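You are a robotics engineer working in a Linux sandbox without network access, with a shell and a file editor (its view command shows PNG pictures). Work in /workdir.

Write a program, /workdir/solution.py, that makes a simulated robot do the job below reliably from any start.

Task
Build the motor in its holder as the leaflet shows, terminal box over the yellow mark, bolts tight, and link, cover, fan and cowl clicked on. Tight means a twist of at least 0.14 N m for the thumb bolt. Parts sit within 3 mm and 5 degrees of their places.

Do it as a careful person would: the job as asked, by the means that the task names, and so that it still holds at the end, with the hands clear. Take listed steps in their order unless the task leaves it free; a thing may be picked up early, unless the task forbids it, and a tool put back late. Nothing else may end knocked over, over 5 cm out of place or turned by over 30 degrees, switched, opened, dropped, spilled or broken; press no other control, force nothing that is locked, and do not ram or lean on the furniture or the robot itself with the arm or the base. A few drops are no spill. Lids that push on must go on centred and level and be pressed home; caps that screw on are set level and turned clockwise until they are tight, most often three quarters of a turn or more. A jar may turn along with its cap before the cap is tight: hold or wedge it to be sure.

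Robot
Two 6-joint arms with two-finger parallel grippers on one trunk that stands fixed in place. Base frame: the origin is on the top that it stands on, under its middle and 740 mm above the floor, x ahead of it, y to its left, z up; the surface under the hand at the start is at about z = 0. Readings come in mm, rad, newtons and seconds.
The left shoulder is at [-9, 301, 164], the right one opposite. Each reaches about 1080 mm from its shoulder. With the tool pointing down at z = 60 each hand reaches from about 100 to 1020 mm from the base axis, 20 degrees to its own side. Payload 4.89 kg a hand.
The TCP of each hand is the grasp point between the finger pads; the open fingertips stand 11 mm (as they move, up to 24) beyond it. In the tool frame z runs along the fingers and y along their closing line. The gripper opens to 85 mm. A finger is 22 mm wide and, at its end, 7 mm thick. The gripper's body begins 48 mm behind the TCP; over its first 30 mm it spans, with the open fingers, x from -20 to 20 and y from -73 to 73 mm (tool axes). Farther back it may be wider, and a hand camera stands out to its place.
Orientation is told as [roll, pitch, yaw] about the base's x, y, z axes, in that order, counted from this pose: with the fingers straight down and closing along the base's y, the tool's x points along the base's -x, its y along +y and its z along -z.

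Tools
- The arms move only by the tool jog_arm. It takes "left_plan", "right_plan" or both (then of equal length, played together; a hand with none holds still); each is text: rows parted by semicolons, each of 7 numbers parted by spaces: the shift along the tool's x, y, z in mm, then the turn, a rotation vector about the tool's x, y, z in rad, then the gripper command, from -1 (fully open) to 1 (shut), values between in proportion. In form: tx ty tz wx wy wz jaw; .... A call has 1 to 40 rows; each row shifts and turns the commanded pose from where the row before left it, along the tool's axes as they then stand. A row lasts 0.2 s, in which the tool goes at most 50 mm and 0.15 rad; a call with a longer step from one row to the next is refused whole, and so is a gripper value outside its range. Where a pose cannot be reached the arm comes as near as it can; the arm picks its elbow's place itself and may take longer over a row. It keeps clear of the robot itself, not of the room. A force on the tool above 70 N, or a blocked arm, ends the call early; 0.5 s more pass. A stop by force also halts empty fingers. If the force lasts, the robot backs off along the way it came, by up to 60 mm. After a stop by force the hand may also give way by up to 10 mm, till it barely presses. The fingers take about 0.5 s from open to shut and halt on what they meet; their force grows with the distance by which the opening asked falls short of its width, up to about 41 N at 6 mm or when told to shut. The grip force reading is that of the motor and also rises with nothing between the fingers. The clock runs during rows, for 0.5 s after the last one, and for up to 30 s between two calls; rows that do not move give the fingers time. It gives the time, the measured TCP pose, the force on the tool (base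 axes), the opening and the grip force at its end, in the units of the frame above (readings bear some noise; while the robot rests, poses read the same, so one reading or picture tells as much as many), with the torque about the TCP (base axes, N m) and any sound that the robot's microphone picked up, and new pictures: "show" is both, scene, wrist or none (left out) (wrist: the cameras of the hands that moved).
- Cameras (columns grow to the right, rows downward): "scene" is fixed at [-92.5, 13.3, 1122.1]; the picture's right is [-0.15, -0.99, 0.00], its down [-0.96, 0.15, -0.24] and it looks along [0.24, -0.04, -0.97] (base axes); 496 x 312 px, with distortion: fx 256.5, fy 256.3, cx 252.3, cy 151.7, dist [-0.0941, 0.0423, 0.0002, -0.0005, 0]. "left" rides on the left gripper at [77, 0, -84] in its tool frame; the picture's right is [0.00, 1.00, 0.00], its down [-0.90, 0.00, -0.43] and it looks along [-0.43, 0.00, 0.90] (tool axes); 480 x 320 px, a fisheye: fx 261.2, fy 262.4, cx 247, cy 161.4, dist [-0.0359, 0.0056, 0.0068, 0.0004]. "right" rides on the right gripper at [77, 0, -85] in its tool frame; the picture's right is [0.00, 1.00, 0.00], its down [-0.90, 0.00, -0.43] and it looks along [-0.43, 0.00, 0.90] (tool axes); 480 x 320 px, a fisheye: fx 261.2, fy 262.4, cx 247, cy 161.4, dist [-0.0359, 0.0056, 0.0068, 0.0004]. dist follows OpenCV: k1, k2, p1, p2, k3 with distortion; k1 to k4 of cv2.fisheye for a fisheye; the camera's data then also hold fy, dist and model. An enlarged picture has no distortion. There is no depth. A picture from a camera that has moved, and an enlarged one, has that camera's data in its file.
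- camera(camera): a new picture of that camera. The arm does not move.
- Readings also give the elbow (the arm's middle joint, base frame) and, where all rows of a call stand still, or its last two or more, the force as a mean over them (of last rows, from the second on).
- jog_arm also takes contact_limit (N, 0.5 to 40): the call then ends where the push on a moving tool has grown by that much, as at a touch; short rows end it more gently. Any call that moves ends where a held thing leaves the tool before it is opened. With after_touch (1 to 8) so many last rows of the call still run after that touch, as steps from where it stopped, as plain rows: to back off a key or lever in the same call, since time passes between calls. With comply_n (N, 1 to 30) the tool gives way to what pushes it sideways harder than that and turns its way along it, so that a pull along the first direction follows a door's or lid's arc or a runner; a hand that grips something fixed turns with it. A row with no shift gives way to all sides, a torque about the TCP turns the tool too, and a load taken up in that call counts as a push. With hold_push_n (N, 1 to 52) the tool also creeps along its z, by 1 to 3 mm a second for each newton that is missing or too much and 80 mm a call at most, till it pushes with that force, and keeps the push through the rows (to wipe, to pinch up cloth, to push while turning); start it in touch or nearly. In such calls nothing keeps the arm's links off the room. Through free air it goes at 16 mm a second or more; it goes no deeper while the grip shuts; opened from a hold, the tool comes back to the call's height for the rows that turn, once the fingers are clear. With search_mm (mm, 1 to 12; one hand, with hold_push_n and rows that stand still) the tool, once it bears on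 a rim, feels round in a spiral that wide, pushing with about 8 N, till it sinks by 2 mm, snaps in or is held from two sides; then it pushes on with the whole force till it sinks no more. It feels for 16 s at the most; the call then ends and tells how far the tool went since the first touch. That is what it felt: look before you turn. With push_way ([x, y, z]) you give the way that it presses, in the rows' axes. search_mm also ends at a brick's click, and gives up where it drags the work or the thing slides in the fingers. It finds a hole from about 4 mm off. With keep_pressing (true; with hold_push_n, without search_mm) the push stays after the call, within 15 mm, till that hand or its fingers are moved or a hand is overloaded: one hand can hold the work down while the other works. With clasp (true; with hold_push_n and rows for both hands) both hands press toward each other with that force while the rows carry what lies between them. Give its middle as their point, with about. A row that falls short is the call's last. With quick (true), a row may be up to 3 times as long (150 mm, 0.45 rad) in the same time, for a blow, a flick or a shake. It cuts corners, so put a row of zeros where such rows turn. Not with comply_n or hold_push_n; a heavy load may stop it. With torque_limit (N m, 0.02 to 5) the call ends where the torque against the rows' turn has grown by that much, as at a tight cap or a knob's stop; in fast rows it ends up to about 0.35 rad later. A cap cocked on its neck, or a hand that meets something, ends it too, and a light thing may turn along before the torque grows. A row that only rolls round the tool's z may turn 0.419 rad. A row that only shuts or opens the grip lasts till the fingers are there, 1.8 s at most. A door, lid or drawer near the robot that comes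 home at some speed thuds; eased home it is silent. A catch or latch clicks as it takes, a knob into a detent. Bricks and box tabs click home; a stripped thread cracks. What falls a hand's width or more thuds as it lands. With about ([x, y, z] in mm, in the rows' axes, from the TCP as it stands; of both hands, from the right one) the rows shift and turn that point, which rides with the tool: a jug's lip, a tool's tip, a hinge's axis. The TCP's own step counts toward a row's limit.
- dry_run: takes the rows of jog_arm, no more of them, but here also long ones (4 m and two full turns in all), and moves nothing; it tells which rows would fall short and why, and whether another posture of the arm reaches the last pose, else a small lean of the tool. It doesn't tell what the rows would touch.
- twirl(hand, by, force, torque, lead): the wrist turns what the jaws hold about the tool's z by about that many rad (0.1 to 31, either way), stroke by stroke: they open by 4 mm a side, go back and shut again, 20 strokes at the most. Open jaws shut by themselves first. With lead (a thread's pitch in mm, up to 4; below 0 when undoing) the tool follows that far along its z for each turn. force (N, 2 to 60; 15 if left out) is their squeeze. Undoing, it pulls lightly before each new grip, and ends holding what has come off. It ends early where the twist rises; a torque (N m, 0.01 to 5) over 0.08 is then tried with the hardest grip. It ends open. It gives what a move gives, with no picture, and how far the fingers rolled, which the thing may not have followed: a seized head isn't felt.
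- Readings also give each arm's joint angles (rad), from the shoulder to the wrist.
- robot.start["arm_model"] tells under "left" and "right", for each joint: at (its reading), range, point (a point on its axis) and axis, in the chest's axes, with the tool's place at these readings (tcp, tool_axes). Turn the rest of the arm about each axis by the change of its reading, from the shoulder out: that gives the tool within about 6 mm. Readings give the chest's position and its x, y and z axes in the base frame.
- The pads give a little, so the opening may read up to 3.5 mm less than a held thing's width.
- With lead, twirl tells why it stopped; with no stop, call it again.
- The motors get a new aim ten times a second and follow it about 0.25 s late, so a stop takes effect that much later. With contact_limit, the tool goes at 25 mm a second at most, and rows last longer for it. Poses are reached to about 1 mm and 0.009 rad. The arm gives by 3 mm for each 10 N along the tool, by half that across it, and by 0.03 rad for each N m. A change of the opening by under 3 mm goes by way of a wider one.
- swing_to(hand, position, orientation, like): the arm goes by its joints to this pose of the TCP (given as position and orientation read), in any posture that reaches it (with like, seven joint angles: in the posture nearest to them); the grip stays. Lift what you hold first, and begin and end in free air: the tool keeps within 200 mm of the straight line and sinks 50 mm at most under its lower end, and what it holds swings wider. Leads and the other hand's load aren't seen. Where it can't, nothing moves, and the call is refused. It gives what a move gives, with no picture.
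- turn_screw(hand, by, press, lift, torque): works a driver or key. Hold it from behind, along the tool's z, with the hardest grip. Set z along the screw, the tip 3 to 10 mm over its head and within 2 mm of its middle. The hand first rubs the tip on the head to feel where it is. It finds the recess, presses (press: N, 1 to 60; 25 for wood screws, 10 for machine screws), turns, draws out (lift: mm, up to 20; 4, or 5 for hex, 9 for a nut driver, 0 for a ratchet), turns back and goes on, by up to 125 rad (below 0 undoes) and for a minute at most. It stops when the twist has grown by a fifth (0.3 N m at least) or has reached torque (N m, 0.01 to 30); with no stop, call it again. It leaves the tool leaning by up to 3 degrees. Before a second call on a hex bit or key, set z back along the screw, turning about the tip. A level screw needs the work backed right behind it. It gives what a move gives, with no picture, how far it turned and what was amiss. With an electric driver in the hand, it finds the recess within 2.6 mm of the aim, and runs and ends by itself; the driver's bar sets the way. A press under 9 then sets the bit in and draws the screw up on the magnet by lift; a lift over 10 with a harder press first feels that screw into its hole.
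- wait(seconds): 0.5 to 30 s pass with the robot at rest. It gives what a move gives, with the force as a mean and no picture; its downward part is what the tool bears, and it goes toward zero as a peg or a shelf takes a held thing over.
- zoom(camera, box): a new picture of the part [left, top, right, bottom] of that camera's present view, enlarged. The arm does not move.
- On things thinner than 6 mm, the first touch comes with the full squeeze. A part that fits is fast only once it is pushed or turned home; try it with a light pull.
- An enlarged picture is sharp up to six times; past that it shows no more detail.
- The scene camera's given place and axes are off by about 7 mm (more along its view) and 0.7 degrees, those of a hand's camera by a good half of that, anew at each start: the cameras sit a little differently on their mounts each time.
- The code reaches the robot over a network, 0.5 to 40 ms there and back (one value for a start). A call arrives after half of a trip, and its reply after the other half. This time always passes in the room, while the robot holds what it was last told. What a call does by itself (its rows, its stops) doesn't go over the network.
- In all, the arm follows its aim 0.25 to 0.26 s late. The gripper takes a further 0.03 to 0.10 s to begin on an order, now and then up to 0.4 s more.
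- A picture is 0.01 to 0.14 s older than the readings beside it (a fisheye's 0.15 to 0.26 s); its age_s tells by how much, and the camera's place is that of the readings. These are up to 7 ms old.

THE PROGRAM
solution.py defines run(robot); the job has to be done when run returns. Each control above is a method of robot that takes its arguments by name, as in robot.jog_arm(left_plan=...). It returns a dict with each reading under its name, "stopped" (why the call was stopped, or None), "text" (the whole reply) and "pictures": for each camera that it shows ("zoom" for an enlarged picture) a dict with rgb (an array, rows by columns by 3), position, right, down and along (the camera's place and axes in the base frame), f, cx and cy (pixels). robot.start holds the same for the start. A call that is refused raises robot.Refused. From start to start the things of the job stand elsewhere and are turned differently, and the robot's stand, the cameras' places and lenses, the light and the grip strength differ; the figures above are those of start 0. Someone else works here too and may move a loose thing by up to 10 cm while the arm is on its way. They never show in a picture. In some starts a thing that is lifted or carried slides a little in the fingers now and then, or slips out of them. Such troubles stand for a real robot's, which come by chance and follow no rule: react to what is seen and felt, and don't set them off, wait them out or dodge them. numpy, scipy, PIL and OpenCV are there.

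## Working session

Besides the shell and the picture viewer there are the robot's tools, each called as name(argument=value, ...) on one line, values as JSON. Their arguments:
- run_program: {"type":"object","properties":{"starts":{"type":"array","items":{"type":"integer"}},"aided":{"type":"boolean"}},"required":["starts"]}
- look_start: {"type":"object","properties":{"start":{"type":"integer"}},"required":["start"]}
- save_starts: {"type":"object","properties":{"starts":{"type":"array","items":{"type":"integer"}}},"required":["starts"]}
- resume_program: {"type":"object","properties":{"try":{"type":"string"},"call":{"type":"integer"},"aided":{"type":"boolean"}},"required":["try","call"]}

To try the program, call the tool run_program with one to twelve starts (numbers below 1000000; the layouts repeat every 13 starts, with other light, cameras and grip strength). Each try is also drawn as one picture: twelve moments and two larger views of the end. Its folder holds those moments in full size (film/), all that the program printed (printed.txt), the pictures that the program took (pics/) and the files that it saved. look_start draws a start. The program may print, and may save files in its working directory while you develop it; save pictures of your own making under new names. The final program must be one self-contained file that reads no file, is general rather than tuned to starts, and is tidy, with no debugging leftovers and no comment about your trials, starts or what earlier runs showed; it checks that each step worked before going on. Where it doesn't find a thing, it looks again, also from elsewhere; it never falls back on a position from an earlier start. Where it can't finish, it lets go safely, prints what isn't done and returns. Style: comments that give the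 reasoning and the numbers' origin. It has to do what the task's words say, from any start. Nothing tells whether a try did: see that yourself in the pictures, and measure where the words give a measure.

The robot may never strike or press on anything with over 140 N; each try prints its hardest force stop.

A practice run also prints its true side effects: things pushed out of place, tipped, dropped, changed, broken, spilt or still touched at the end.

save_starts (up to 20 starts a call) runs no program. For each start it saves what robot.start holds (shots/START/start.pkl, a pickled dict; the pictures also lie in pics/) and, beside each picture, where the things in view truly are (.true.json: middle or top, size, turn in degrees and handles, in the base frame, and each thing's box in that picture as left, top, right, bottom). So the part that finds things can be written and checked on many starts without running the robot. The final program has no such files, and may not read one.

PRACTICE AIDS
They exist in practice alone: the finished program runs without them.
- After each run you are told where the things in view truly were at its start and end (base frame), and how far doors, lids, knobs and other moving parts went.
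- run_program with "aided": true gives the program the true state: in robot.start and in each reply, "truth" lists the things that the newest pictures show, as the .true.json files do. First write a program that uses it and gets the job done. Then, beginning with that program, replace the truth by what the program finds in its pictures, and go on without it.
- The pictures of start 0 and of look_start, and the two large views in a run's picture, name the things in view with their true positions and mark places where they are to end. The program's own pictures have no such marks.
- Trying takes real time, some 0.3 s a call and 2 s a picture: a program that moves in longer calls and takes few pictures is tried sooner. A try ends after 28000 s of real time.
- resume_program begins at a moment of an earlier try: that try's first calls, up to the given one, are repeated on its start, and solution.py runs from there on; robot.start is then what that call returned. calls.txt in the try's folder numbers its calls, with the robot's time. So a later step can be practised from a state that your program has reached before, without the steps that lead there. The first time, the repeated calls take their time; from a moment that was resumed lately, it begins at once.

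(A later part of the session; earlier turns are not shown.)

```bash
cd /workdir; cat src/c_vision.py
```

```text
# ---------------------------------------------------------------------------
# Pictures, and fitting the edges of a known shape to them
# ---------------------------------------------------------------------------

# The hand camera in the tool frame as its data give it; the true mount is calibrated.
MOUNT = np.array([[0, -0.90278, -0.43010, 77.0], [1, 0, 0, 0],
                  [0, -0.43010, 0.90278, -84.6], [0, 0, 0, 1]])


def tone(colours):
    """The root of the colours, so that edges in dark and in bright places count alike."""
    return 16 * np.sqrt(colours + 4)


def edge_tensor(image):
    gy, gx = np.gradient(tone(image), axis=(0, 1))
    return np.dstack([(gx * gx).sum(2), 2 * (gx * gy).sum(2), (gy * gy).sum(2)])


def edginess(tensor, nx, ny):
    """Near 1 where an edge is well over the grain and within some 15 degrees of this normal."""
    across = tensor @ np.float32([nx * nx, nx * ny, ny * ny])
    return across / (across + 12 * (tensor[..., 0] + tensor[..., 2] - across) + 9)


def likeness(colours, paint):
    """How well colours fit a paint, from 0 to 1. Ratios stand up to the cameras' exposure."""
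    r, g, b = np.moveaxis(colours, -1, 0) + 4
    tint = np.maximum(r, b) / np.minimum(r, b)
    measure, none, full = {'red': (r / g, 1.15, 1.4), 'blue': (b / r, 1.2, 1.6),
                           'yellow': (np.minimum(r, g) / b, 1.25, 1.5),
                           'grey': (tint, 1.7, 1.45), 'black': (g * tint, 130, 90)}[paint]
    return np.clip((measure - none) / (full - none), 0, 1)


class View:
    """An enlarged picture of a hand camera. The tool's place comes from the readings, its axes
    from the camera's data, which tell them ten times finer."""

    def __init__(self, picture, position, mount, opening):
        self.picture, self.mount, self.opening = picture, mount, opening
        self.image = cv2.GaussianBlur(np.asarray(picture['rgb'], np.float32), (0, 0), 0.8)
        axes = np.eye(4)
        axes[:3, :3] = np.transpose([picture[k] for k in ('right', 'down', 'along')])
        self.tool = nudge(np.r_[position, as_vector(axes @ inv(MOUNT))[3:]])
        self.tensor = edge_tensor(cv2.GaussianBlur(self.image, (0, 0), 1.0))
        self.brightness = np.median(self.image)
        self.earlier = None     # the first view from the same place, if it is kept

    @property
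    def camera(self):
        return self.tool @ self.mount

    def pixels(self, points):
        """Where points, given in the camera's frame, lie in the picture."""
        p = self.picture
        return points[..., :2] / np.maximum(points[..., 2:], 1.0) * p['f'] + [p['cx'], p['cy']]

    def project(self, points):
        return self.pixels(apply(inv(self.camera), points))

    def inside(self, uv, margin=2):
        rows, columns = self.image.shape[:2]
        return np.all((uv > margin) & (uv < [columns - 1 - margin, rows - 1 - margin]), axis=-1)

    def colours(self, uv):
        """Bilinear samples of the picture."""
        rows, columns = self.image.shape[:2]
        uv = np.clip(uv, 0, [columns - 1.001, rows - 1.001])
        i, j = uv[..., 1].astype(int), uv[..., 0].astype(int)
        a, b = (uv[..., 1] - i)[..., None], (uv[..., 0] - j)[..., None]
        im = self.image
        return ((1 - a) * ((1 - b) * im[i, j] + b * im[i, j + 1])
                + a * ((1 - b) * im[i + 1, j] + b * im[i + 1, j + 1]))

    def unhidden(self, points):
        """Which points, given in the base frame, the hand itself does not hide."""
        half, tip = self.opening / 2, tip_reach(self.opening)
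        hand = [box(0, 0, 42, 80, -90, -46)]
        for s in (-1, 1):
            hand += [box(0, s * (half + 3.5), 24, 9, tip - 40, tip + 1),
                     box(0, s * (half + 9), 20, 14, tip - 45, tip - 14),
                     box(0, s * (half + 17), 38, 36, tip - 80, tip - 37)]
        return ~hidden(hand, apply(inv(self.tool), points), self.mount[:3, 3])


SQUARE = np.array([(-1, -1), (1, -1), (1, 1), (-1, 1)]) / 2


def box(x, y, length, width, z0, z1):
    return 'box', np.array([x - length / 2, y - width / 2, z0]), np.array([x + length / 2, y + width / 2, z1])


def drum(x, y, radius, z0, z1):
    return ('drum',) + box(x, y, 2 * radius, 2 * radius, z0, z1)[1:]


def corners(kind, low, high):
    """Points round the two ends of a solid."""
    ring = arc(1, 0, count=16)[:, :2] if kind == 'drum' else list(itertools.product((-1, 0, 1), repeat=2))
    return np.array([(low + high) / 2 + (high - low) / 2 * [x, y, z] for x, y in ring for z in (-1, 1)])


def hidden(solids, points, eye):
    """Which points have one of the solids between them and the eye. Drums count as open at the
    top for what sits inside them."""
    ray = unit(eye - points) + 1e-9
    covered = np.zeros(len(points), bool)
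    for kind, low, high in solids:
        low, high = low + 0.15, high - 0.15      # a solid does not hide its own edges
        t0, t1 = (low - points) / ray, (high - points) / ray
        enter, leave = np.minimum(t0, t1).max(1), np.maximum(t0, t1).min(1)
        if kind == 'drum':
            offset, level = (points - (low + high) / 2)[:, :2], (ray[:, :2] ** 2).sum(1)
            middle = -(offset * ray[:, :2]).sum(1) / level
            chord = middle ** 2 - ((offset ** 2).sum(1) - ((high - low)[0] / 2) ** 2) / level
            half = np.sqrt(np.maximum(chord, 0))
            enter, leave = np.maximum(enter, middle - half), np.minimum(leave, middle + half)
            leave[(enter < 0) & (leave == t1[:, 2])] = 0
        covered |= leave > np.maximum(enter, 0)
    return covered


def arc(radius, z, x=0.0, y=0.0, start=0.0, end=360.0, count=48):
    """Edge samples along a level circle: each is a point and the stretch of edge it stands for."""
    step = (end - start) * DEG / count
    a = start * DEG + step * (np.arange(count) + 0.5)
    c, s = radius * np.cos(a), radius * np.sin(a)
    return np.c_[x + c, y + s, z + 0 * a, -s * step, c * step, 0 * a]


def line(a, b, count=8):
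    a, b = np.array(a, float), np.array(b, float)
    return np.c_[a + np.linspace(0.12, 0.88, count)[:, None] * (b - a), np.tile((b - a) / count, (count, 1))]


def rectangle(x, y, length, width, z, count=8):
    ends = SQUARE * [length, width] + [x, y]
    return np.vstack([line((*ends[k - 1], z), (*ends[k], z), count) for k in range(4)])


class Shape:
    """What a thing looks like: its sharp edges, those that show only from beneath, the solids that
    it fills, the drums whose flanks show, and for each paint, the main one first, some spots of it.
    It repeats after period degrees (0: it is round)."""

    def __init__(self, period, paints, edges, solids, flanks=(), beneath=()):
        self.period, self.paints = period, {paint: spots[:, :3] for paint, spots in paints.items()}
        self.edges, self.solids, self.flanks = np.vstack([*beneath, *edges]), list(solids), list(flanks)
        self.beneath = slice(sum(map(len, beneath)))
        self.corners = np.vstack([corners(*solid) for solid in solids])
        self.radius, self.height = norm(self.corners[:, :2]).max(), self.edges[:, 2].max()
        self.middle, self.extent = np.array([0, 0, self.height / 2]), norm(self.corners).max()

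    def top(self, T):
        return apply(T, np.r_[self.corners, self.edges[:, :3]])[:, 2].max()

    def bottom(self, T):
        return -self.top(DOWN @ T)

    def resting(self, R):
        """The thing turned by R, on the table with its middle over the origin."""
        return pose(*-apply(R, self.middle)[:2], -self.bottom(R)) @ R

    def turnings(self, T, step):
        """T turned about the vertical through the middle, to each yaw that looks different."""
        pivot = pose(*apply(T, self.middle))
        period = 360 if tilt_of(T) > 20 * DEG else self.period
        return [pivot @ pose(yaw=yaw * DEG) @ inv(pivot) @ T
                for yaw in range(-period // 2, period // 2 or 1, step)]

    def tiltings(self, T, angle):
        """T tilted about the middle by so many degrees, in each of twelve directions."""
        pivots = [pose(*apply(T, self.middle), yaw * DEG) for yaw in range(0, 360, 30)]
        return [pivot @ pose(pitch=angle * DEG) @ inv(pivot) @ T for pivot in pivots]

    def lookalikes(self, T):
        """T, and the quarter and half turns from it that leave the thing's outline much the same."""
        size = np.r_[np.ptp(self.corners[:, :2], axis=0), self.height]
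        turns = Rotation.create_group('O') if self.period else Rotation.create_group('C2', 'X')
        return [T @ pose(*self.middle) @ nudge(np.r_[0, 0, 0, turn.as_rotvec()]) @ pose(*-self.middle)
                for turn in turns if np.abs(np.abs(turn.apply(size)) - size).max() < 6.5]

    def room(self, T, balls):
        """The least distance between the balls and the thing at T."""
        points, least = apply(inv(T), balls[:, :3]), np.inf
        for kind, low, high in self.solids:
            outside = np.maximum(low - points, points - high)
            if kind == 'drum':
                outside[:, 0] = norm((points - (low + high) / 2)[:, :2]) - (high - low)[0] / 2
                outside[:, 1] = 0
            least = min(least, (norm(np.maximum(outside, 0)) - balls[:, 3]).min())
        return least

    def waists(self, T):
        """Where fingers can close on the thing as it lies at T, as (frame, width): the frame is level,
        its y runs across and its origin is at the widest place. That has to be well within the 22 mm
        pads, and no narrower at a slight turn, or the thing would swivel as they close."""
        ends = apply(T, self.corners)
        points = np.linspace(ends[::2], ends[1::2], 16).reshape(-1, 3)
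        ahead = T[:2, 2] if abs(T[2, 2]) < 0.94 else T[:2, 0]
        middle = pose(*apply(T, self.middle), np.arctan2(ahead[1], ahead[0]))

        def strip(frame, half):
            local = apply(inv(frame), points)
            return local[np.abs(local[:, 0]) < half]

        for yaw, x in itertools.product(range(0, 360, 30), range(-49, 50, 7)):
            frame = middle @ pose(yaw=yaw * DEG) @ pose(x)
            if len(strip(frame, 5)):
                _, y, z = strip(frame, 7).T
                width, aside = np.ptp(y), (y.max() + y.min()) / 2
                left, wider, right = (np.ptp(strip(frame @ pose(yaw=turn), 15)[:, 1]) for turn in (-0.15, 0, 0.15))
                if width < 70 and wider < width + 1 and min(left, right) > width - 0.5:
                    yield frame @ pose(0, aside, z[np.abs(y - aside) > width / 2 - 0.2].max()), width

    def painted(self, views, T):
        """How well the pictures show the thing's paints at T, from 0 to 1."""
        return np.mean([likeness(view.colours(view.project(apply(T, spots))), paint).mean()
                        for view in views for paint, spots in self.paints.items()])

    def hides(self, T, points, view):
        return hidden(self.solids, apply(inv(T), points), apply(inv(T), view.camera[:3, 3]))

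    def samples(self, eye):
        found = [self.edges]
        for _, low, high in self.flanks:
            middle, radius = (low + high)[:2] / 2, (high[0] - low[0]) / 2
            to_eye = eye[:2] - middle
            spread = np.arccos(min(radius / (norm(to_eye) + 1e-9), 1.0))
            for a in np.arctan2(to_eye[1], to_eye[0]) + np.array([-spread, spread]):
                at = middle + radius * np.array([np.cos(a), np.sin(a)])
                found.append(line((*at, low[2]), (*at, high[2]), max(10, int(high[2] - low[2]) // 3)))
        return np.vstack(found)

    def facing(self, samples, eye):
        """Which samples the thing itself does not hide."""
        shows = ~hidden(self.solids, samples[:, :3], eye)
        shows[self.beneath] = unit(eye - samples[self.beneath, :3])[:, 2] < -0.15
        return shows

    def showing(self, view, T, others):
        """The share of the edges on its near side that are in the picture and not hidden."""
        eye = apply(inv(T), view.camera[:3, 3])
        return self.drawn(view, T, others)[2].sum() / max(self.facing(self.samples(eye), eye).sum(), 1)

    def evidence(self, view, T, others):
        """The length (mm) of the edges that the picture confirms, less what chance would give."""
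        uv, normal, shows = self.drawn(view, T, others)
        eye = apply(inv(T), view.camera[:3, 3])
        s = self.samples(eye)[shows]
        offset, weight = nearest_edges(view, uv[shows], normal[shows], 2.5)
        return norm(np.cross(s[:, 3:], unit(eye - s[:, :3]))) @ (weight * np.exp(-(offset / 1.8) ** 2) - 0.35)

    def drawn(self, view, T, others=None):
        """Pixels and normals of the edge samples with the thing at T, and which of them show
        (worked out only if the other things, pairs of shape and pose, are given)."""
        to_camera = inv(view.camera) @ T
        eye = inv(to_camera)[:3, 3]
        s = self.samples(eye)
        uv = view.pixels(apply(to_camera, s[:, :3]))
        if others is None:
            return uv, None, None
        tangent = unit(view.pixels(apply(to_camera, s[:, :3] + 0.1 * s[:, 3:])) - uv)
        points = apply(T, s[:, :3])
        shows = view.inside(uv) & self.facing(s, eye) & view.unhidden(points)
        for shape, at in others:
            shows &= ~shape.hides(at, points, view)
        return uv, tangent[:, ::-1] * [1, -1], shows


def edge_profiles(view, uv, normal, reach):
    """Edge strength along each normal, every half pixel."""
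    steps = np.arange(-np.ceil(reach) - 1.5, np.ceil(reach) + 1.75, 0.5)
    grid = uv[:, None] + steps[:, None] * normal[:, None]
    along = normal[:, None, ::-1] * [1, -1]
    profile = tone(sum(view.colours(grid + k * along) for k in (-1.5, 0, 1.5)) / 3)
    return steps[1:-1], norm(profile[:, 2:] - profile[:, :-2])


def nearest_edges(view, uv, normal, reach):
    """For each sample the offset (pixels) of the likeliest edge within reach, and its weight."""
    steps, g = edge_profiles(view, uv, normal, reach)
    before, at, after, steps = g[:, :-2], g[:, 1:-1], g[:, 2:], steps[1:-1]
    weight = at ** 2 / (at ** 2 + 4.0 ** 2)      # the grain of a plain surface gives about 1
    merit = ((at >= before) & (at > after)) * np.sqrt(at) * weight * np.exp(-(steps / reach) ** 2)
    best = np.arange(len(uv)), merit.argmax(1)
    curve = np.minimum(before[best] - 2 * at[best] + after[best], -1e-6)
    offset = steps[best[1]] + np.clip(0.25 * (before[best] - after[best]) / curve, -0.5, 0.5)
    return offset, weight[best] * (merit[best] > 0)


def fit_edges(views, draw, spread, reaches, start=None):
    """Gauss-Newton on parameters x, with a prior of this spread about zero, so that the edges
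    of draw(x, view, full) meet those of the pictures. Gives x and the share of edges met."""
    spread = np.array(spread, float)
    x = np.zeros(len(spread)) if start is None else np.array(start, float)
    for reach in reaches:
        matches = []
        for view in views:
            uv, normal, shows = draw(x, view, True)
            offset, weight = nearest_edges(view, uv[shows], normal[shows], reach)
            slopes = [((draw(x + step, view, False)[0] - uv) * normal).sum(1)[shows] / 1e-3
                      for step in np.diag(spread) * 1e-3]
            matches.append(np.c_[offset, weight, np.transpose(slopes)])
        matches = np.vstack(matches)
        offset, weight, J = matches[:, 0], matches[:, 1], matches[:, 2:]
        change = np.zeros(len(x))
        for scale in (reach, reach / 2, reach / 4, reach / 4):
            # The samples of an edge err together, so all of them count as four measurements.
            w = 4 / max(len(weight), 20) * weight / (1 + ((offset - J @ change) / scale) ** 2) ** 2
            change = np.linalg.solve((J.T * w) @ J + np.eye(len(x)), (J.T * w) @ offset - x / spread)
        x = x + change * spread
    met = weight * (np.abs(offset - J @ change) < 1.2)
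    return x, met.sum() / max(len(met), 20 * len(views))


def likely_shifts(view, uv, normal, reach):
    """Slide the drawn edges over the picture by up to reach pixels: the best (score, shift)s."""
    r = int(reach)
    tensor = np.pad(view.tensor, ((r, r), (r, r), (0, 0)))
    total = np.zeros((2 * r + 1, 2 * r + 1), np.float32)
    for (j, i), (nx, ny) in zip(np.round(uv).astype(int), normal):
        total += edginess(tensor[i:i + 2 * r + 1, j:j + 2 * r + 1], nx, ny)
    rows, columns = np.nonzero(total == cv2.dilate(total, np.ones((7, 7))))
    best = np.argsort(-total[rows, columns])[:2]
    return [(total[i, j] / max(len(uv), 20), np.array([j - r, i - r]))
            for i, j in zip(rows[best], columns[best])]


def locate(views, shape, guesses, reach, spread, others=()):
    """The pose that fits the pictures best, within reach (mm) of one of the guesses, and the share
    of its edges met. spread: how far x, y, z and the turns about them may change, in base axes."""
    spread = np.maximum(spread, 1e-5)

    def varied(T, x):
        pivot = pose(*apply(T, shape.middle))
        return pivot @ nudge(x) @ inv(pivot) @ T

    starts = []
    for T in guesses:
        at, slopes, shifts = apply(T, shape.edges[:, :3].mean(0)), [], []
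        for view in views:
            uv, normal, shows = shape.drawn(view, T, others)
            slopes.append((view.project(at + np.eye(3)) - view.project(at)).T)
            pixels = min(reach * norm(slopes[-1]).max() + 2, 100)
            shifts.append(likely_shifts(view, uv[shows], normal[shows], pixels))
        to_move = spread[:3, None] * np.linalg.pinv(np.vstack(slopes) * spread[:3], 0.01)
        for choice in itertools.product(*shifts):
            shift = np.concatenate([shift for _, shift in choice])
            left_over = norm(np.vstack(slopes) @ to_move @ shift - shift)
            starts.append((sum(score for score, _ in choice) - left_over / 100, pose(*to_move @ shift) @ T))
    fits = []
    for _, T in sorted(starts, key=lambda s: -s[0])[:4]:
        def draw(x, v, full):
            return shape.drawn(v, varied(T, x), others if full else None)
        x, share = fit_edges(views, draw, spread, (8, 6, 4, 3, 2.5))
        fits.append((varied(T, x), share))
    return max(fits, key=lambda fit: fit[1] + 0.3 * shape.painted(views, fit[0]))


def candidates(view, middle, radius, shape, rest, cell=1.25):
    """The likeliest (score, pose)s of a shape that rests like this within radius of middle.
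    The picture is redrawn as plans of the table at several heights. In such a plan a level edge
    has its true shape wherever it lies, so the shape can be slid over the whole of it."""
    steps = np.arange(-radius, radius, cell)
    grid = np.dstack(np.meshgrid(middle[0] + steps, middle[1] + steps))
    n, border = len(steps), 100

    @functools.cache
    def plan(z):
        uv = view.project(np.dstack([grid, np.full((n, n), z)]))
        image = cv2.remap(view.image, np.float32(uv), None, cv2.INTER_LINEAR)
        seen = np.float32(view.inside(uv, 3))
        return image, edge_tensor(image) * seen[..., None], seen

    @functools.cache
    def layer(z, what):
        """The evidence at a height for a paint, or for an edge with its normal at this angle."""
        image, tensor, seen = plan(z)
        if isinstance(what, str):
            return np.pad(likeness(image, what) * seen, border)
        edges = edginess(tensor, np.cos(what * DEG), np.sin(what * DEG))
        return np.pad(edges - 0.7 * cv2.blur(edges, (15, 15)), border)      # clutter counts for less

    def mean(points, whats):
        cells = np.round(points[:, :2] / cell).astype(int) + border
        return sum(layer(3 * round(z / 3), what)[i:i + n, j:j + n]
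                   for (j, i), z, what in zip(cells, points[:, 2], whats)) / len(points)

    eye = apply(inv(rest), [0, 0, 1e4])
    samples = shape.samples(eye)
    level = samples[shape.facing(samples, eye) & (np.abs(unit(samples[:, 3:]) @ rest[2, :3]) < 0.55)]
    paint, spots = next(iter(shape.paints.items()))
    poses, scores = shape.turnings(rest, 10), []
    for T in poses:
        tangents = level[:, 3:] @ T[:2, :3].T
        normals = np.degrees(np.arctan2(tangents[:, 0], -tangents[:, 1]))
        edges = mean(apply(T, level[:, :3]), np.round(normals / 15) % 12 * 15)
        scores.append(edges * (mean(apply(T, spots), itertools.repeat(paint)) + 0.1))
    best, which = np.max(scores, axis=0), np.argmax(scores, axis=0)
    peaks = np.argwhere((best == cv2.dilate(best, np.ones((21, 21)))) & (best > 0.05))
    peaks = sorted(map(tuple, peaks), key=lambda peak: -best[peak])[:8]
    return [(best[peak], pose(*grid[peak]) @ poses[which[peak]]) for peak in peaks]
```

```bash
cd /workdir; cat src/d_parts.py
```

```text
# ---------------------------------------------------------------------------
# The kit. Sizes are measured in enlarged pictures. Each part's frame has its origin under its
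# middle, z up, x along the ears and the terminal box (or the yellow mark) toward -y.
# ---------------------------------------------------------------------------

BOLT_X, SOCKET_Y = 40.0, -41.2


def eared_edges(z, hole):
    """The outline of a 56 mm disc with its two drilled ears."""
    edges = [arc(28, z, 0, 0, 20, 160, 20), arc(28, z, 0, 0, 200, 340, 20)]
    for s in (-1, 1):
        edges += [arc(8, z, s * BOLT_X, 0, -90 * s, 180 - 90 * s, 10), arc(hole, z, s * BOLT_X, count=12)]
        edges += [line((s * 28, y, z), (s * BOLT_X, y, z), 5) for y in (-8, 8)]
    return edges


def eared_solids(z):
    return [drum(0, 0, 28, 0, z), box(0, 0, 2 * BOLT_X, 16, 0, z),
            drum(-BOLT_X, 0, 8, 0, z), drum(BOLT_X, 0, 8, 0, z)]


def turned(paints, edges, *steps, beneath=()):
    """A round part from its edges and its steps (radius, z0, z1)."""
    solids = [drum(0, 0, *step) for step in steps]
    return Shape(0, paints, edges, solids, solids, beneath)


def prism_edges(ends, z0, z1):
    return ([line((*ends[k - 1], z), (*ends[k], z), 10) for k in range(len(ends)) for z in (z0, z1)]
            + [line((*end, z0), (*end, z1), 6) for end in ends])


def block_edges(length, width, z0, z1):
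    return prism_edges(SQUARE * [length, width], z0, z1)


def rack(length, width, height):
    return Shape(180, {}, block_edges(length, width, 0, height), [box(0, 0, length, width, 0, height)])


PINS = [drum(i * 40.1, j * 12.6, 4, 7, 54) for i in (-1, 1) for j in (-1, 1)]
HOLDER = Shape(360, {'yellow': rectangle(0, -49.1, 54, 12, 7.5, 4)},
               [rectangle(0, -49.1, 60.3, 18.25, 7.5, 16), rectangle(0, -4.15, 139.8, 108.6, 7.2),
                arc(30.1, 37.4), arc(19.3, 36.4)],
               [drum(0, 0, 30.1, 0, 36.4), box(0, -4.15, 139.8, 108.6, 0, 7.2)] + PINS, PINS)
BLOCK = rack(150, 50, 34)       # the rotor and the bolts stand in this
PLATE = rack(150, 60, 5)        # the bearings and the sleeve lie on this
# The leaflet, y running up the sheet from its lower edge: its border, the lines between the lower
# panels, and the dark last panel. The solid takes in its stand and a margin.
LEAFLET = Shape(360, {'grey': line((-200, 4, 0), (200, 4, 0))},
                [line((-270, y, 0), (270, y, 0), 30) for y in (0, 89, 176)]
                + [line((x, -15, 0), (x, 190, 0), 10) for x in (-210, -122, -41, 41, 122, 210)]
                + [rectangle(161, 40, 74, 56, 0, 6)], [box(0, 162, 436, 340, -12, 0)])
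DRIVE_SHIELD = Shape(180, {'blue': arc(25.7, 14, count=16)},
                     eared_edges(13.1, 3.05) + [arc(23.3, 16.3), arc(21.0, 16.3), arc(17.5, 18),
                                                arc(14.25, 18), arc(5.73, 12.4, count=24)],
                     eared_solids(12.4), beneath=eared_edges(4.9, 3.1) + [arc(18, 0), arc(5.65, 0, count=24)])
BEARING = turned({'red': arc(9.1, 8, count=16)},
                 [arc(13, 7.4), arc(11.1, 8), arc(7.2, 8), arc(5.35, 7.4, count=24)], (13, 0, 7.4))
STATOR = Shape(360, {'yellow': np.r_[arc(26.2, 40, count=12), line((-4, -48.8, 25), (4, -48.8, 25), 4)]},
               eared_edges(40, 3.6) + [arc(24.5, 40), rectangle(0, SOCKET_Y, 25, 19, 25),
                                       rectangle(0, -48.8, 10.1, 2.75, 25, 4)],
               eared_solids(40) + [box(0, SOCKET_Y, 25, 19, 10, 25), box(0, SOCKET_Y, 30, 24, 10, 18)],
               beneath=eared_edges(0, 3.6) + [arc(24.5, 0), rectangle(0, SOCKET_Y, 30, 24, 10, 16)])
LINK = Shape(360, {'red': np.vstack([line((x, -5, 15), (x, 2, 15), 4) for x in (-8, 8)]),
                   'yellow': line((-4, -6.5, 19), (4, -6.5, 19), 4), 'black': line((-6, 0, 2), (6, 0, 2), 4)},
             block_edges(21.7, 15.9, 6, 19.7) + [rectangle(0, -6, 10.1, 3.8, 20.1)]
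             + [line((x, -8.1, 6), (x, -8.1, 20)) for x in (-5.05, 5.05)]
             + prism_edges([(-7.3, -5), (7.3, -5), (9.5, 5), (-9.5, 5)], 0.7, 6.3),
             [box(0, 0, 21.7, 15.9, 6, 19.7), box(0, 0, 14.6, 10, 0.7, 6)])
# The seam under the cover's top tells which way up it lies.
COVER = Shape(180, {'black': rectangle(0, 0, 20, 12, 17, 4)},
              block_edges(29.9, 24, 0, 24.5) + [rectangle(0, 0, 29.9, 24, 22.4, 10)],
              [box(0, 0, 29.9, 24, 0, 24.5)], beneath=[rectangle(0, 0, 26, 20, 0, 10)])
# Little but the step near its top tells the rotor's ends apart, so that edge counts eight times.
ROTOR = turned({'grey': arc(11, 58, count=16)},
               [arc(3, 108, count=20), arc(4, 107, count=16), arc(5, 92.6, count=32) * [1, 1, 1, 8, 8, 8],
                arc(15.9, 63), arc(15.9, 45), arc(7, 42, count=32), arc(4.96, 1, count=16), arc(4, 0, count=20)],
               (3.95, 92.6, 107), (4.96, 63, 92.6), (15.9, 45, 63), (4.96, 1, 42))
SLEEVE = turned({'yellow': arc(6.7, 8, count=16)}, [arc(8, 10), arc(5.9, 10), arc(8, 0, count=24)], (8, 0, 10),
                beneath=[arc(5.9, 0)])
REAR_SHIELD = Shape(180, {'grey': arc(14, 20, count=16)},
                    eared_edges(19.9, 3.4) + [arc(25.1, 25), arc(22.3, 25.8), arc(5.7, 20.2, count=24)],
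                    eared_solids(19.9) + [drum(0, 0, 25, 20, 25)],
                    beneath=eared_edges(10.7, 3.5)[2:] + [arc(28, 4.3), arc(23.2, 0), arc(20.75, 0),
                                                          arc(17.5, 7.1), arc(14.35, 7.1)])
BOLT = turned({'black': arc(5, 72, count=12)}, [arc(9.6, 77), arc(9.75, 65.1), arc(6, 61, count=24)],
              (9.85, 65.1, 77), (2.9, 0, 61))
FAN = Shape(0, {'grey': arc(6, 18, count=12)}, [arc(7.5, 18), arc(4.25, 18, count=32), arc(21.5, 2)],
            [drum(0, 0, 7.5, 0, 18), drum(0, 0, 21.5, 0, 2)], [drum(0, 0, 7.5, 10, 18)],
            beneath=[arc(21.5, 0), arc(4.25, 0, count=24)])
COWL = turned({'blue': np.r_[arc(24.8, 22, count=12), arc(4, 22, count=4)]},
              [arc(27.95, 25), arc(9, 25, count=24), arc(21.65, 25), arc(27.95, 0)], (27.95, 0, 25),
              beneath=[arc(26, 0), arc(9, 23, count=24)])


# How a part may be held. widths: what the fingers hold at each turn of the hand on the part
# (degrees); tips: the height on the part to which the fingertips come.
Hold = collections.namedtuple('Hold', 'widths tips')
# One such grip. tool: the tool's pose in the part's frame.
Grip = collections.namedtuple('Grip', 'tool width turn cost')


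class Part:
    """One step of the leaflet.

    floor: the height at which the part is laid out; seat: its place in the holder's frame;
    host: the part that guides it; entry: how far above the seat the fit begins;
    top, under: how it can be held from above and, when it lies overturned, from beneath;
    drop: how far it slides on by itself, since the fingers cannot follow it to its seat;
    click: it has to click home; topples: pitch and roll (degrees) at which it may lie after a fall."""

    def __init__(self, name, shape, floor, seat, host, entry, top, topples, under=None, drop=0, click=False):
        self.name, self.shape, self.floor = name, shape, floor
        self.seat, self.host, self.entry = pose(*seat), host, entry
        self.top, self.topples, self.under, self.drop, self.click = top, topples, under, drop, click
        self.place = None           # where it was last seen
        self.leads = []             # if that is in doubt: where to look for it
        self.dead_ends = []         # points where it was looked for in vain
        self.tried = []             # (arm, turn) of the grips tried on it
        self.goes = 0
        self.play = None            # once fitted: the move from its ideal seat to where it sits

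    def rests(self, disturbed):
        """The poses in which it may be resting with its middle over the origin."""
        return [pose(z=self.floor)] + [self.shape.resting(pose(pitch=pitch * DEG, roll=roll * DEG))
                                       for pitch, roll in self.topples if disturbed]

    def misled(self, T):
        return sum(norm(apply(T, self.shape.middle) - point) < 30 for point in self.dead_ends)

    def overturned(self):
        return self.under is not None and tilt_of(self.place) > 125 * DEG

    def proper_grips(self, leans=(0, 12, -12, 24, -24, 45, -45)):
        """The grips that fix the part's pose in the hand. The hand leans about the fingers' closing
        line, which lowers one corner of the 22 mm wide tips. To make up for that it grips higher,
        except on a part with a long guide, which can be let go earlier."""
        widths, height = self.under if self.overturned() else self.top
        for lean, (turn, width) in itertools.product(leans, widths.items()):
            tips = pose(0, 0, height, turn * DEG, lean * DEG)
            if not self.overturned():
                tips = raised(tips, 11 * abs(np.sin(lean * DEG)) * (self.entry < 40)) @ DOWN
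            yield Grip(tips @ pose(z=-tip_reach(width)), width, turn, 5 * abs(lean))

    def rough_grips(self):
        """Any grips that will shift the part from where it lies; best upright, deep and in its middle."""
        grips, middle = [], apply(self.place, self.shape.middle)
        for frame, width in self.shape.waists(self.place):
            for lean, depth in itertools.product((0, 20, -20, 40, -40), (7, 3.5)):
                if frame[2, 3] > depth + 11 * abs(np.sin(lean * DEG)):
                    tool = raised(frame, -depth) @ pose(pitch=lean * DEG) @ DOWN @ pose(z=-tip_reach(width))
                    cost = 2 * abs(lean) + 2 * norm(frame[:2, 3] - middle[:2]) + 10 * (7 - depth)
                    grips.append(Grip(inv(self.place) @ tool, width, round(yaw_of(frame) / DEG, -1), cost))
        return sorted(grips, key=lambda grip: grip.cost)

    def balls(self):
        """The part as small balls in its own frame."""
        return np.c_[self.shape.corners, np.ones(len(self.shape.corners))]


def leaflet_steps():
    def all_round(width, tips):
        return Hold(dict.fromkeys(range(0, 360, 30), width), tips)

    def square(width, length, tips):
        return Hold({0: width, 90: length, 180: width, 270: length}, tips)

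    def between_ears(tips, turns=(0, 30, 150, 180, 210, 330)):
        return Hold(dict.fromkeys(turns, 56), tips)

    aslant = 45, 135, 225, 315      # leaves room for a second hand, gripping across the first
    flat, side, back = [(0, 0)], [(90, 0)], [(180, 0)]
    sides = [(90, 0), (0, 90), (-90, 0), (0, -90)]
    drive = Part('drive shield', DRIVE_SHIELD, 0, (0, 0, 34), None, 22, between_ears(4.5), back,
                 between_ears(12, aslant))
    stator = Part('stator', STATOR, 0, (0, 0, 48), drive, 7, between_ears(27.5), back, between_ears(9, aslant))
    rotor = Part('rotor', ROTOR, 4, (0, 0, 14), stator, 48, all_round(10, 75), side)
    rear = Part('rear shield', REAR_SHIELD, 0, (0, 0, 85), stator, 38, between_ears(7), back,
                between_ears(15, aslant))
    return [drive,
            Part('first bearing', BEARING, 13, (0, 0, 48), drive, 5, all_round(26, 0.5), flat, drop=3.5),
            stator,
            Part('link', LINK, 0, (0, SOCKET_Y, 67), stator, 6, square(16, 22, 9), sides + back,
                 square(16, 22, 12.5), click=True),
            Part('cover', COVER, 0, (0, SOCKET_Y, 66), stator, 21, square(24, 30, 6), sides[:2] + back,
                 square(24, 30, 15), click=True),
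            rotor,
            # The sleeve's plinth is as wide as the sleeve: a lower grip would lift the rack with it.
            Part('sleeve', SLEEVE, 13, (0, 0, 78), rotor, 45, all_round(16, 2), flat + side, drop=4),
            Part('second bearing', BEARING, 13, (0, 0, 88), rotor, 35, all_round(26, -2), flat, drop=2),
            rear,
            Part('first bolt', BOLT, 4, (-BOLT_X, 0, 47), rear, 59, all_round(20, 64), [(84, 0)]),
            Part('second bolt', BOLT, 4, (BOLT_X, 0, 47), rear, 59, all_round(20, 64), [(84, 0)]),
            Part('fan', FAN, 0, (0, 0, 106), rear, 17, all_round(15, 10.5), back + [(150, 0)],
                 all_round(43, 8), click=True),
            Part('cowl', COWL, 0, (0, 0, 104.5), rear, 22, all_round(56, 6), side + back,
                 all_round(56, 16), click=True)]
```

```bash
cd /workdir; cat src/e_bench.py
```

```text
# ---------------------------------------------------------------------------
# The bench: where things are, and how the hands get about among them
# ---------------------------------------------------------------------------

STEP_BACK = pose(-40, 0, -30)       # a second stand for the camera: it turns what is seen by 14 degrees


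class Bench:
    """The arms stand too close together to work at once: one works, the other is parked."""

    def __init__(self, robot):
        self.robot = robot
        readings = dict(robot.start)
        self.arms = [Arm(robot, side, readings) for side in ('right', 'left')]
        self.arm = None
        self.parts = leaflet_steps()
        self.holder, self.leaflet, self.racks = None, None, {}
        self.station_xs = itertools.cycle((190, 190, 230, 190, 170))
        self.first_views, self.laid_out = {}, []        # what the first survey saw, to compare with
        self.disturbed = set()      # shapes that have fallen or been moved, and so may lie anyhow

    def things(self, without=None):
        fixtures = [(HOLDER, self.holder), (LEAFLET, self.leaflet), *self.racks.items()]
        parts = [(p.shape, p.place) for p in self.parts if p is not without]
        return [(shape, T) for shape, T in fixtures + parts if T is not None]

    def other(self, arm):
        return self.arms[arm is self.arms[0]]

    def around(self, arm):
        """The rest of the robot while this arm works."""
        other = self.other(arm)
        return np.vstack([MAST, other.balls(other.parking_way()[-1])])

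    def room(self, balls, without=None, most=20.0):
        """The distance between the balls and the nearest thing, as far as it matters."""
        return min([shape.room(at, balls) for shape, at in self.things(without)
                    if (norm(balls[:, :3] - at[:3, 3]) - balls[:, 3]).min() < shape.extent + most] + [most])

    # Getting about

    def take(self, arm):
        """Make this the working arm."""
        if arm is self.arm:
            return
        other = self.other(arm)
        if self.arm:
            self.travel(self.station(other, 0))
        else:
            for each in self.arms:      # the hands start over the leaflet, which is 265 mm high
                each.move(at_height(each.aim, 420))
        other.move(*other.parking_way())
        parked, self.arm = self.arm is not None, arm
        arm.move(*(arm.parking_way()[::-1] if parked else []), self.station(arm, 0))

    def station(self, arm, number, x=190):
        """Poses to look over the table from. The arm's own shoulder hides the table at its foot,
        so it looks at the middle (0) and at the other arm's side (1)."""
        return pose(x, arm.sign * (130 - 340 * number), 420, -arm.sign * 90 * DEG) @ DOWN

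    def route(self, goal, load=None):
        """Up, across and down to the goal, no higher than need be, and by way of the open middle
        of the table if the robot is in the way. load: a part and its pose in the tool frame."""
        arm, around = self.arm, self.around(self.arm)
        hand, part = hand_balls(arm.opening if load is None else arm.width()), None
        if load:
            part, held = load
            hand = np.vstack([hand, moved_balls(held, part.balls())])
        ends = arm.aim, goal
        vias = sorted(itertools.product((170, 240, 310), (-200, -100, 0, 100, 200)),
                      key=lambda via: sum(norm(T[:2, 3] - via) for T in ends))
        for slack, via in itertools.product((0, 15), [None] + vias):
            for z in range(100, 320, 20):
                way = [at_height(T, max(z, T[2, 3])) for T in ends]
                needed = min([20] + [arm.clearance(T, hand, around) - 2 for T in way]) - slack
                if via:
                    way[1:1] = [pose(*(via - T[:2, 3])) @ T for T in way]
                poses = way[:1] + arm.path(way[1:], 15, 0.2, way[0])
                if needed < -40 or any(arm.clearance(T, hand, around) < needed for T in poses[::2]):
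                    break
                if all(self.room(arm.outer_balls(T, hand), part) > 11 for T in poses):
                    return way + [goal]
        raise Trouble('the %s arm has no free way' % arm.side)

    def can_travel(self, goal, *onward):
        try:
            return self.arm.can_go(self.route(goal) + list(onward))
        except Trouble:
            return False

    def travel(self, goal, load=None):
        self.arm.move(*self.route(goal, load), step=30 if load else 45)

    # Looking

    def look(self, at, radius):
        """An enlarged picture of what lies within radius of a point."""
        arm, camera = self.arm, self.robot.start['pictures'][self.arm.side]
        ray = apply(inv(arm.measured() @ arm.mount), at)
        off_axis = np.arctan2(norm(ray[:2]), ray[2])        # in a fisheye, pixels go by the angle
        middle = [camera['cx'], camera['cy']] + camera['f'] * off_axis * unit(ray[:2])
        half = max(36, camera['f'] * np.arctan(radius / norm(ray)))     # smaller boxes get no sharper
        middle = np.clip(middle, half, np.shape(camera['rgb'])[1::-1] - np.array(half))
        reply = self.robot.zoom(camera=arm.side, box=[int(c) for c in np.r_[middle - half, middle + half]])
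        return View(reply['pictures']['zoom'], arm.read('position'), arm.mount, arm.width())

    def stands(self, arm, at):
        """Tool poses that look down on a point, in the order of the last joint's angle. Where
        something is in the way, the hand stands to one side or higher."""
        hand, around, found = hand_balls(85), self.around(arm), []

        def free(T):
            return (all(arm.clearance(raised(T, dz), hand, around) > 18 for dz in (0, 60, 120))
                    and self.room(arm.outer_balls(T, hand)) > 15)

        for yaw in range(0, 360, 30):
            over = pose(*at[:2], max(at[2] + 105, 130), yaw * DEG) @ DOWN
            options = (over @ pose(0, aside, -up) for up in range(0, 101, 25) for aside in (0, -55, 55))
            found += itertools.islice((T for T in options if free(T) and free(T @ STEP_BACK)), 1)
        return sorted(found, key=lambda T: arm.coordinates(T)[3])[:10]

    def look_round(self, at, radius):
        """Four pictures of a place, from different sides and by turns from near and far."""
        stands, views = self.stands(self.arm, at), []
        self.arm.opening = 85
        for i in range(4) if stands else ():
            T = stands[round(i * (len(stands) - 1) / 3)] @ (STEP_BACK if i % 2 else pose())
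            if self.can_travel(T):
                self.travel(T)
                views.append(self.look(at, radius))
        if len(views) < 2:
            raise Trouble('the %s arm has no room to look' % self.arm.side)
        return views

    def overview(self, x):
        """Four (picture, middle of what it shows) that cover the table between them."""
        shots = []
        for number in (0, 1):
            self.travel(self.station(self.arm, number, x))
            middles = [[middle_x, self.arm.aim[1, 3] - 60 * self.arm.sign, 0] for middle_x in (70, 310)]
            shots += [(self.look(middle, 200), middle) for middle in middles]
        for i, (view, _) in enumerate(shots):
            view.earlier = self.first_views.setdefault((self.arm, x, i), view)
        return shots

    def survey(self):
        """Look over the whole table with each arm in turn, now and then from somewhat different
        places, and find all that is not yet fitted."""
        x, first, shots = next(self.station_xs), self.arm or self.arms[0], []
        for arm in first, self.other(first):
            self.take(arm)
            shots += self.overview(x)
            if self.holder is None:     # it scores over 0.6, anything else about 0.3
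                holders = [c for view, middle in shots[-4:] for c in candidates(view, middle, 230, HOLDER, pose())]
                self.holder = max(holders + [(0.4, None)], key=lambda c: c[0])[1]
            if self.holder is not None and arm.mount is MOUNT:
                self.calibrate()
                for view, _ in shots[-4:]:
                    view.mount = arm.mount
        if first.mount is MOUNT:
            raise Trouble('the holder was not in view')
        if self.leaflet is None:
            self.find_leaflet([view for view, _ in shots])
        loose = [p for p in self.parts if p.play is None]
        self.assign(loose, {shape: self.sightings(part, shots, 230, shape in self.disturbed)
                            for shape, part in {p.shape: p for p in loose}.items()})
        self.laid_out = self.laid_out or [(p.shape, p.place) for p in loose if p.place is not None]

    def find_leaflet(self, views):
        """The leaflet leans back behind the holder and faces it. Half of its edges are met where it
        really stands; the hands have to keep off it, and its drawings must not pass for parts."""
        views = [view for view in views if view.inside(view.project(apply(self.holder, [0, 210, 0])), 40)][:4]
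        guesses = [self.holder @ pose(x, y, 4, yaw * DEG, roll=55 * DEG)
                   for x in range(-150, 151, 50) for y in range(130, 281, 50) for yaw in range(-24, 25, 3)]
        if views:
            T, share = locate(views, LEAFLET, guesses, 28, [15, 15, 0, 0, 0, 0.03])
            self.leaflet = T if share > 0.3 else None

    def sightings(self, part, shots, radius, disturbed):
        """The (score, pose)s at which the part may be in these pictures, the best first. Neither the
        leaflet nor the mast may pass for it. One that fell is likelier where the table has changed."""
        found = []
        for (view, middle), rest in itertools.product(shots, part.rests(disturbed)):
            for score, T in candidates(view, middle, radius, part.shape, rest):
                at = apply(T, part.shape.middle)
                if self.leaflet is not None and LEAFLET.hides(self.leaflet, [at], view)[0]:
                    continue
                if gap(ball_chain(at, view.camera[:3, 3], 0, 40), MAST) > 0:
                    found.append((score * (1 + 1.5 * disturbed * self.novelty(part.shape, T, view)), T))
        return sorted(found, key=lambda match: -match[0])

    def novelty(self, shape, T, view):
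        """The share of the thing at T that lies where the first picture from the same station was
        different, and not because another part has come or gone there."""
        if view.earlier is None:
            return 0.0
        points = apply(T, np.vstack([*shape.paints.values(), np.outer(np.linspace(0.3, 1.7, 8), shape.middle)]))
        pixels = [(v, v.project(points)) for v in (view, view.earlier)]
        now, then = (tone(v.colours(uv) * 128 / v.brightness) for v, uv in pixels)
        changed = (norm(now - then) > 12) & view.earlier.inside(pixels[1][1])       # bare table stays within 6
        for other, at in self.laid_out + [(p.shape, p.place) for p in self.parts if p.play is not None]:
            changed &= ~other.hides(at, points, view)
        return changed.mean()

    def unclaimed(self, part, T):
        """True if no other thing is known to be where the part's axis would be at T, but a rack
        that it may stand in."""
        axis = moved_balls(T, ball_chain(0.5 * part.shape.middle, 1.5 * part.shape.middle, 0.5, 4))
        return all(shape in self.racks and tilt_of(T) < 20 * DEG or shape.room(at, axis) > 0
                   for shape, at in self.things(part))

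    def assign(self, loose, found):
        """Each part takes its best match that is not claimed. Those that may lie anyhow choose
        last, and so do the plainest shapes. A match counts half for each time it has misled."""
        order = [STATOR, DRIVE_SHIELD, BEARING, SLEEVE, LINK, BOLT, COWL, REAR_SHIELD, FAN, COVER, ROTOR]
        for part in loose:
            part.place = None
        for part in sorted(loose, key=lambda p: (p.shape in self.disturbed, order.index(p.shape))):
            matches = sorted(found[part.shape], key=lambda match: -match[0] / 2 ** part.misled(match[1]))
            if part.shape is ROTOR and BLOCK in self.racks and not part.dead_ends:      # grey on grey, it hardly shows
                matches = [(0.6, pose(*self.racks[BLOCK][:2, 3], part.floor))] + matches
            lift = 8 * (part.shape in self.disturbed)       # it may lie on the holder's base or the plate
            matches = [(score, T) for score, T in matches if score > 0.1 and self.unclaimed(part, raised(T, lift))]
            part.leads = []
            for _, T in matches:
                if len(part.leads) < 3 and all(norm(apply(T - L, part.shape.middle)) > 50 for L in part.leads):
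                    part.leads.append(T)
            if matches:
                score, part.place = matches[0]
                if score > 0.25 and part.shape not in self.disturbed:
                    part.leads = []
            self.infer_racks()

    def infer_racks(self):
        """Each rack lies under the two parts that stand at its ends."""
        for shape, ends, span in (BLOCK, (BOLT, BOLT), 112), (PLATE, (BEARING, SLEEVE), 104):
            for a, b in itertools.product(*([T[:2, 3] for s, T in self.things() if s is end] for end in ends)):
                if abs(norm(b - a) - span) < 15:
                    self.racks.setdefault(shape, pose(*(a + b) / 2, 0, np.arctan2(*(b - a)[::-1])))

    def calibrate(self):
        """The camera sits up to 5 mm off its given place, and the fits forgive about 1 mm. Seen
        from several sides the holder must stand in one place: that gives mount and holder."""
        seen = []
        for view in self.look_round(apply(self.holder, [0, -4, 25]), 90):
            guesses = [self.holder @ pose(yaw=yaw * DEG, z=z) for yaw in range(-8, 9, 2) for z in (-3, 3)]
            T, share = locate([view], HOLDER, guesses, 18, [20, 20, 20, 0.1, 0.1, 0.2])
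            if share > 0.4:
                seen.append((view, *HOLDER.drawn(view, T, ())))
        if len(seen) < 3:
            raise Trouble('the holder was not made out from close by')

        def misfit(x):
            errors = [x[:6] / [3, 3, 3, 0.007, 0.007, 0.007]]       # the mounts' stated scatter
            for view, uv, normal, shows in seen:
                view.mount = MOUNT @ nudge(x[:6])
                drawn = HOLDER.drawn(view, self.holder @ pose(x[6], x[7], 0, x[8]))[0]
                errors.append(((drawn - uv) * normal).sum(1)[shows] / 3)
            return np.concatenate(errors)

        x = least_squares(misfit, np.zeros(9), x_scale='jac').x
        self.arm.mount, self.holder = MOUNT @ nudge(x[:6]), self.holder @ pose(x[6], x[7], 0, x[8])
```

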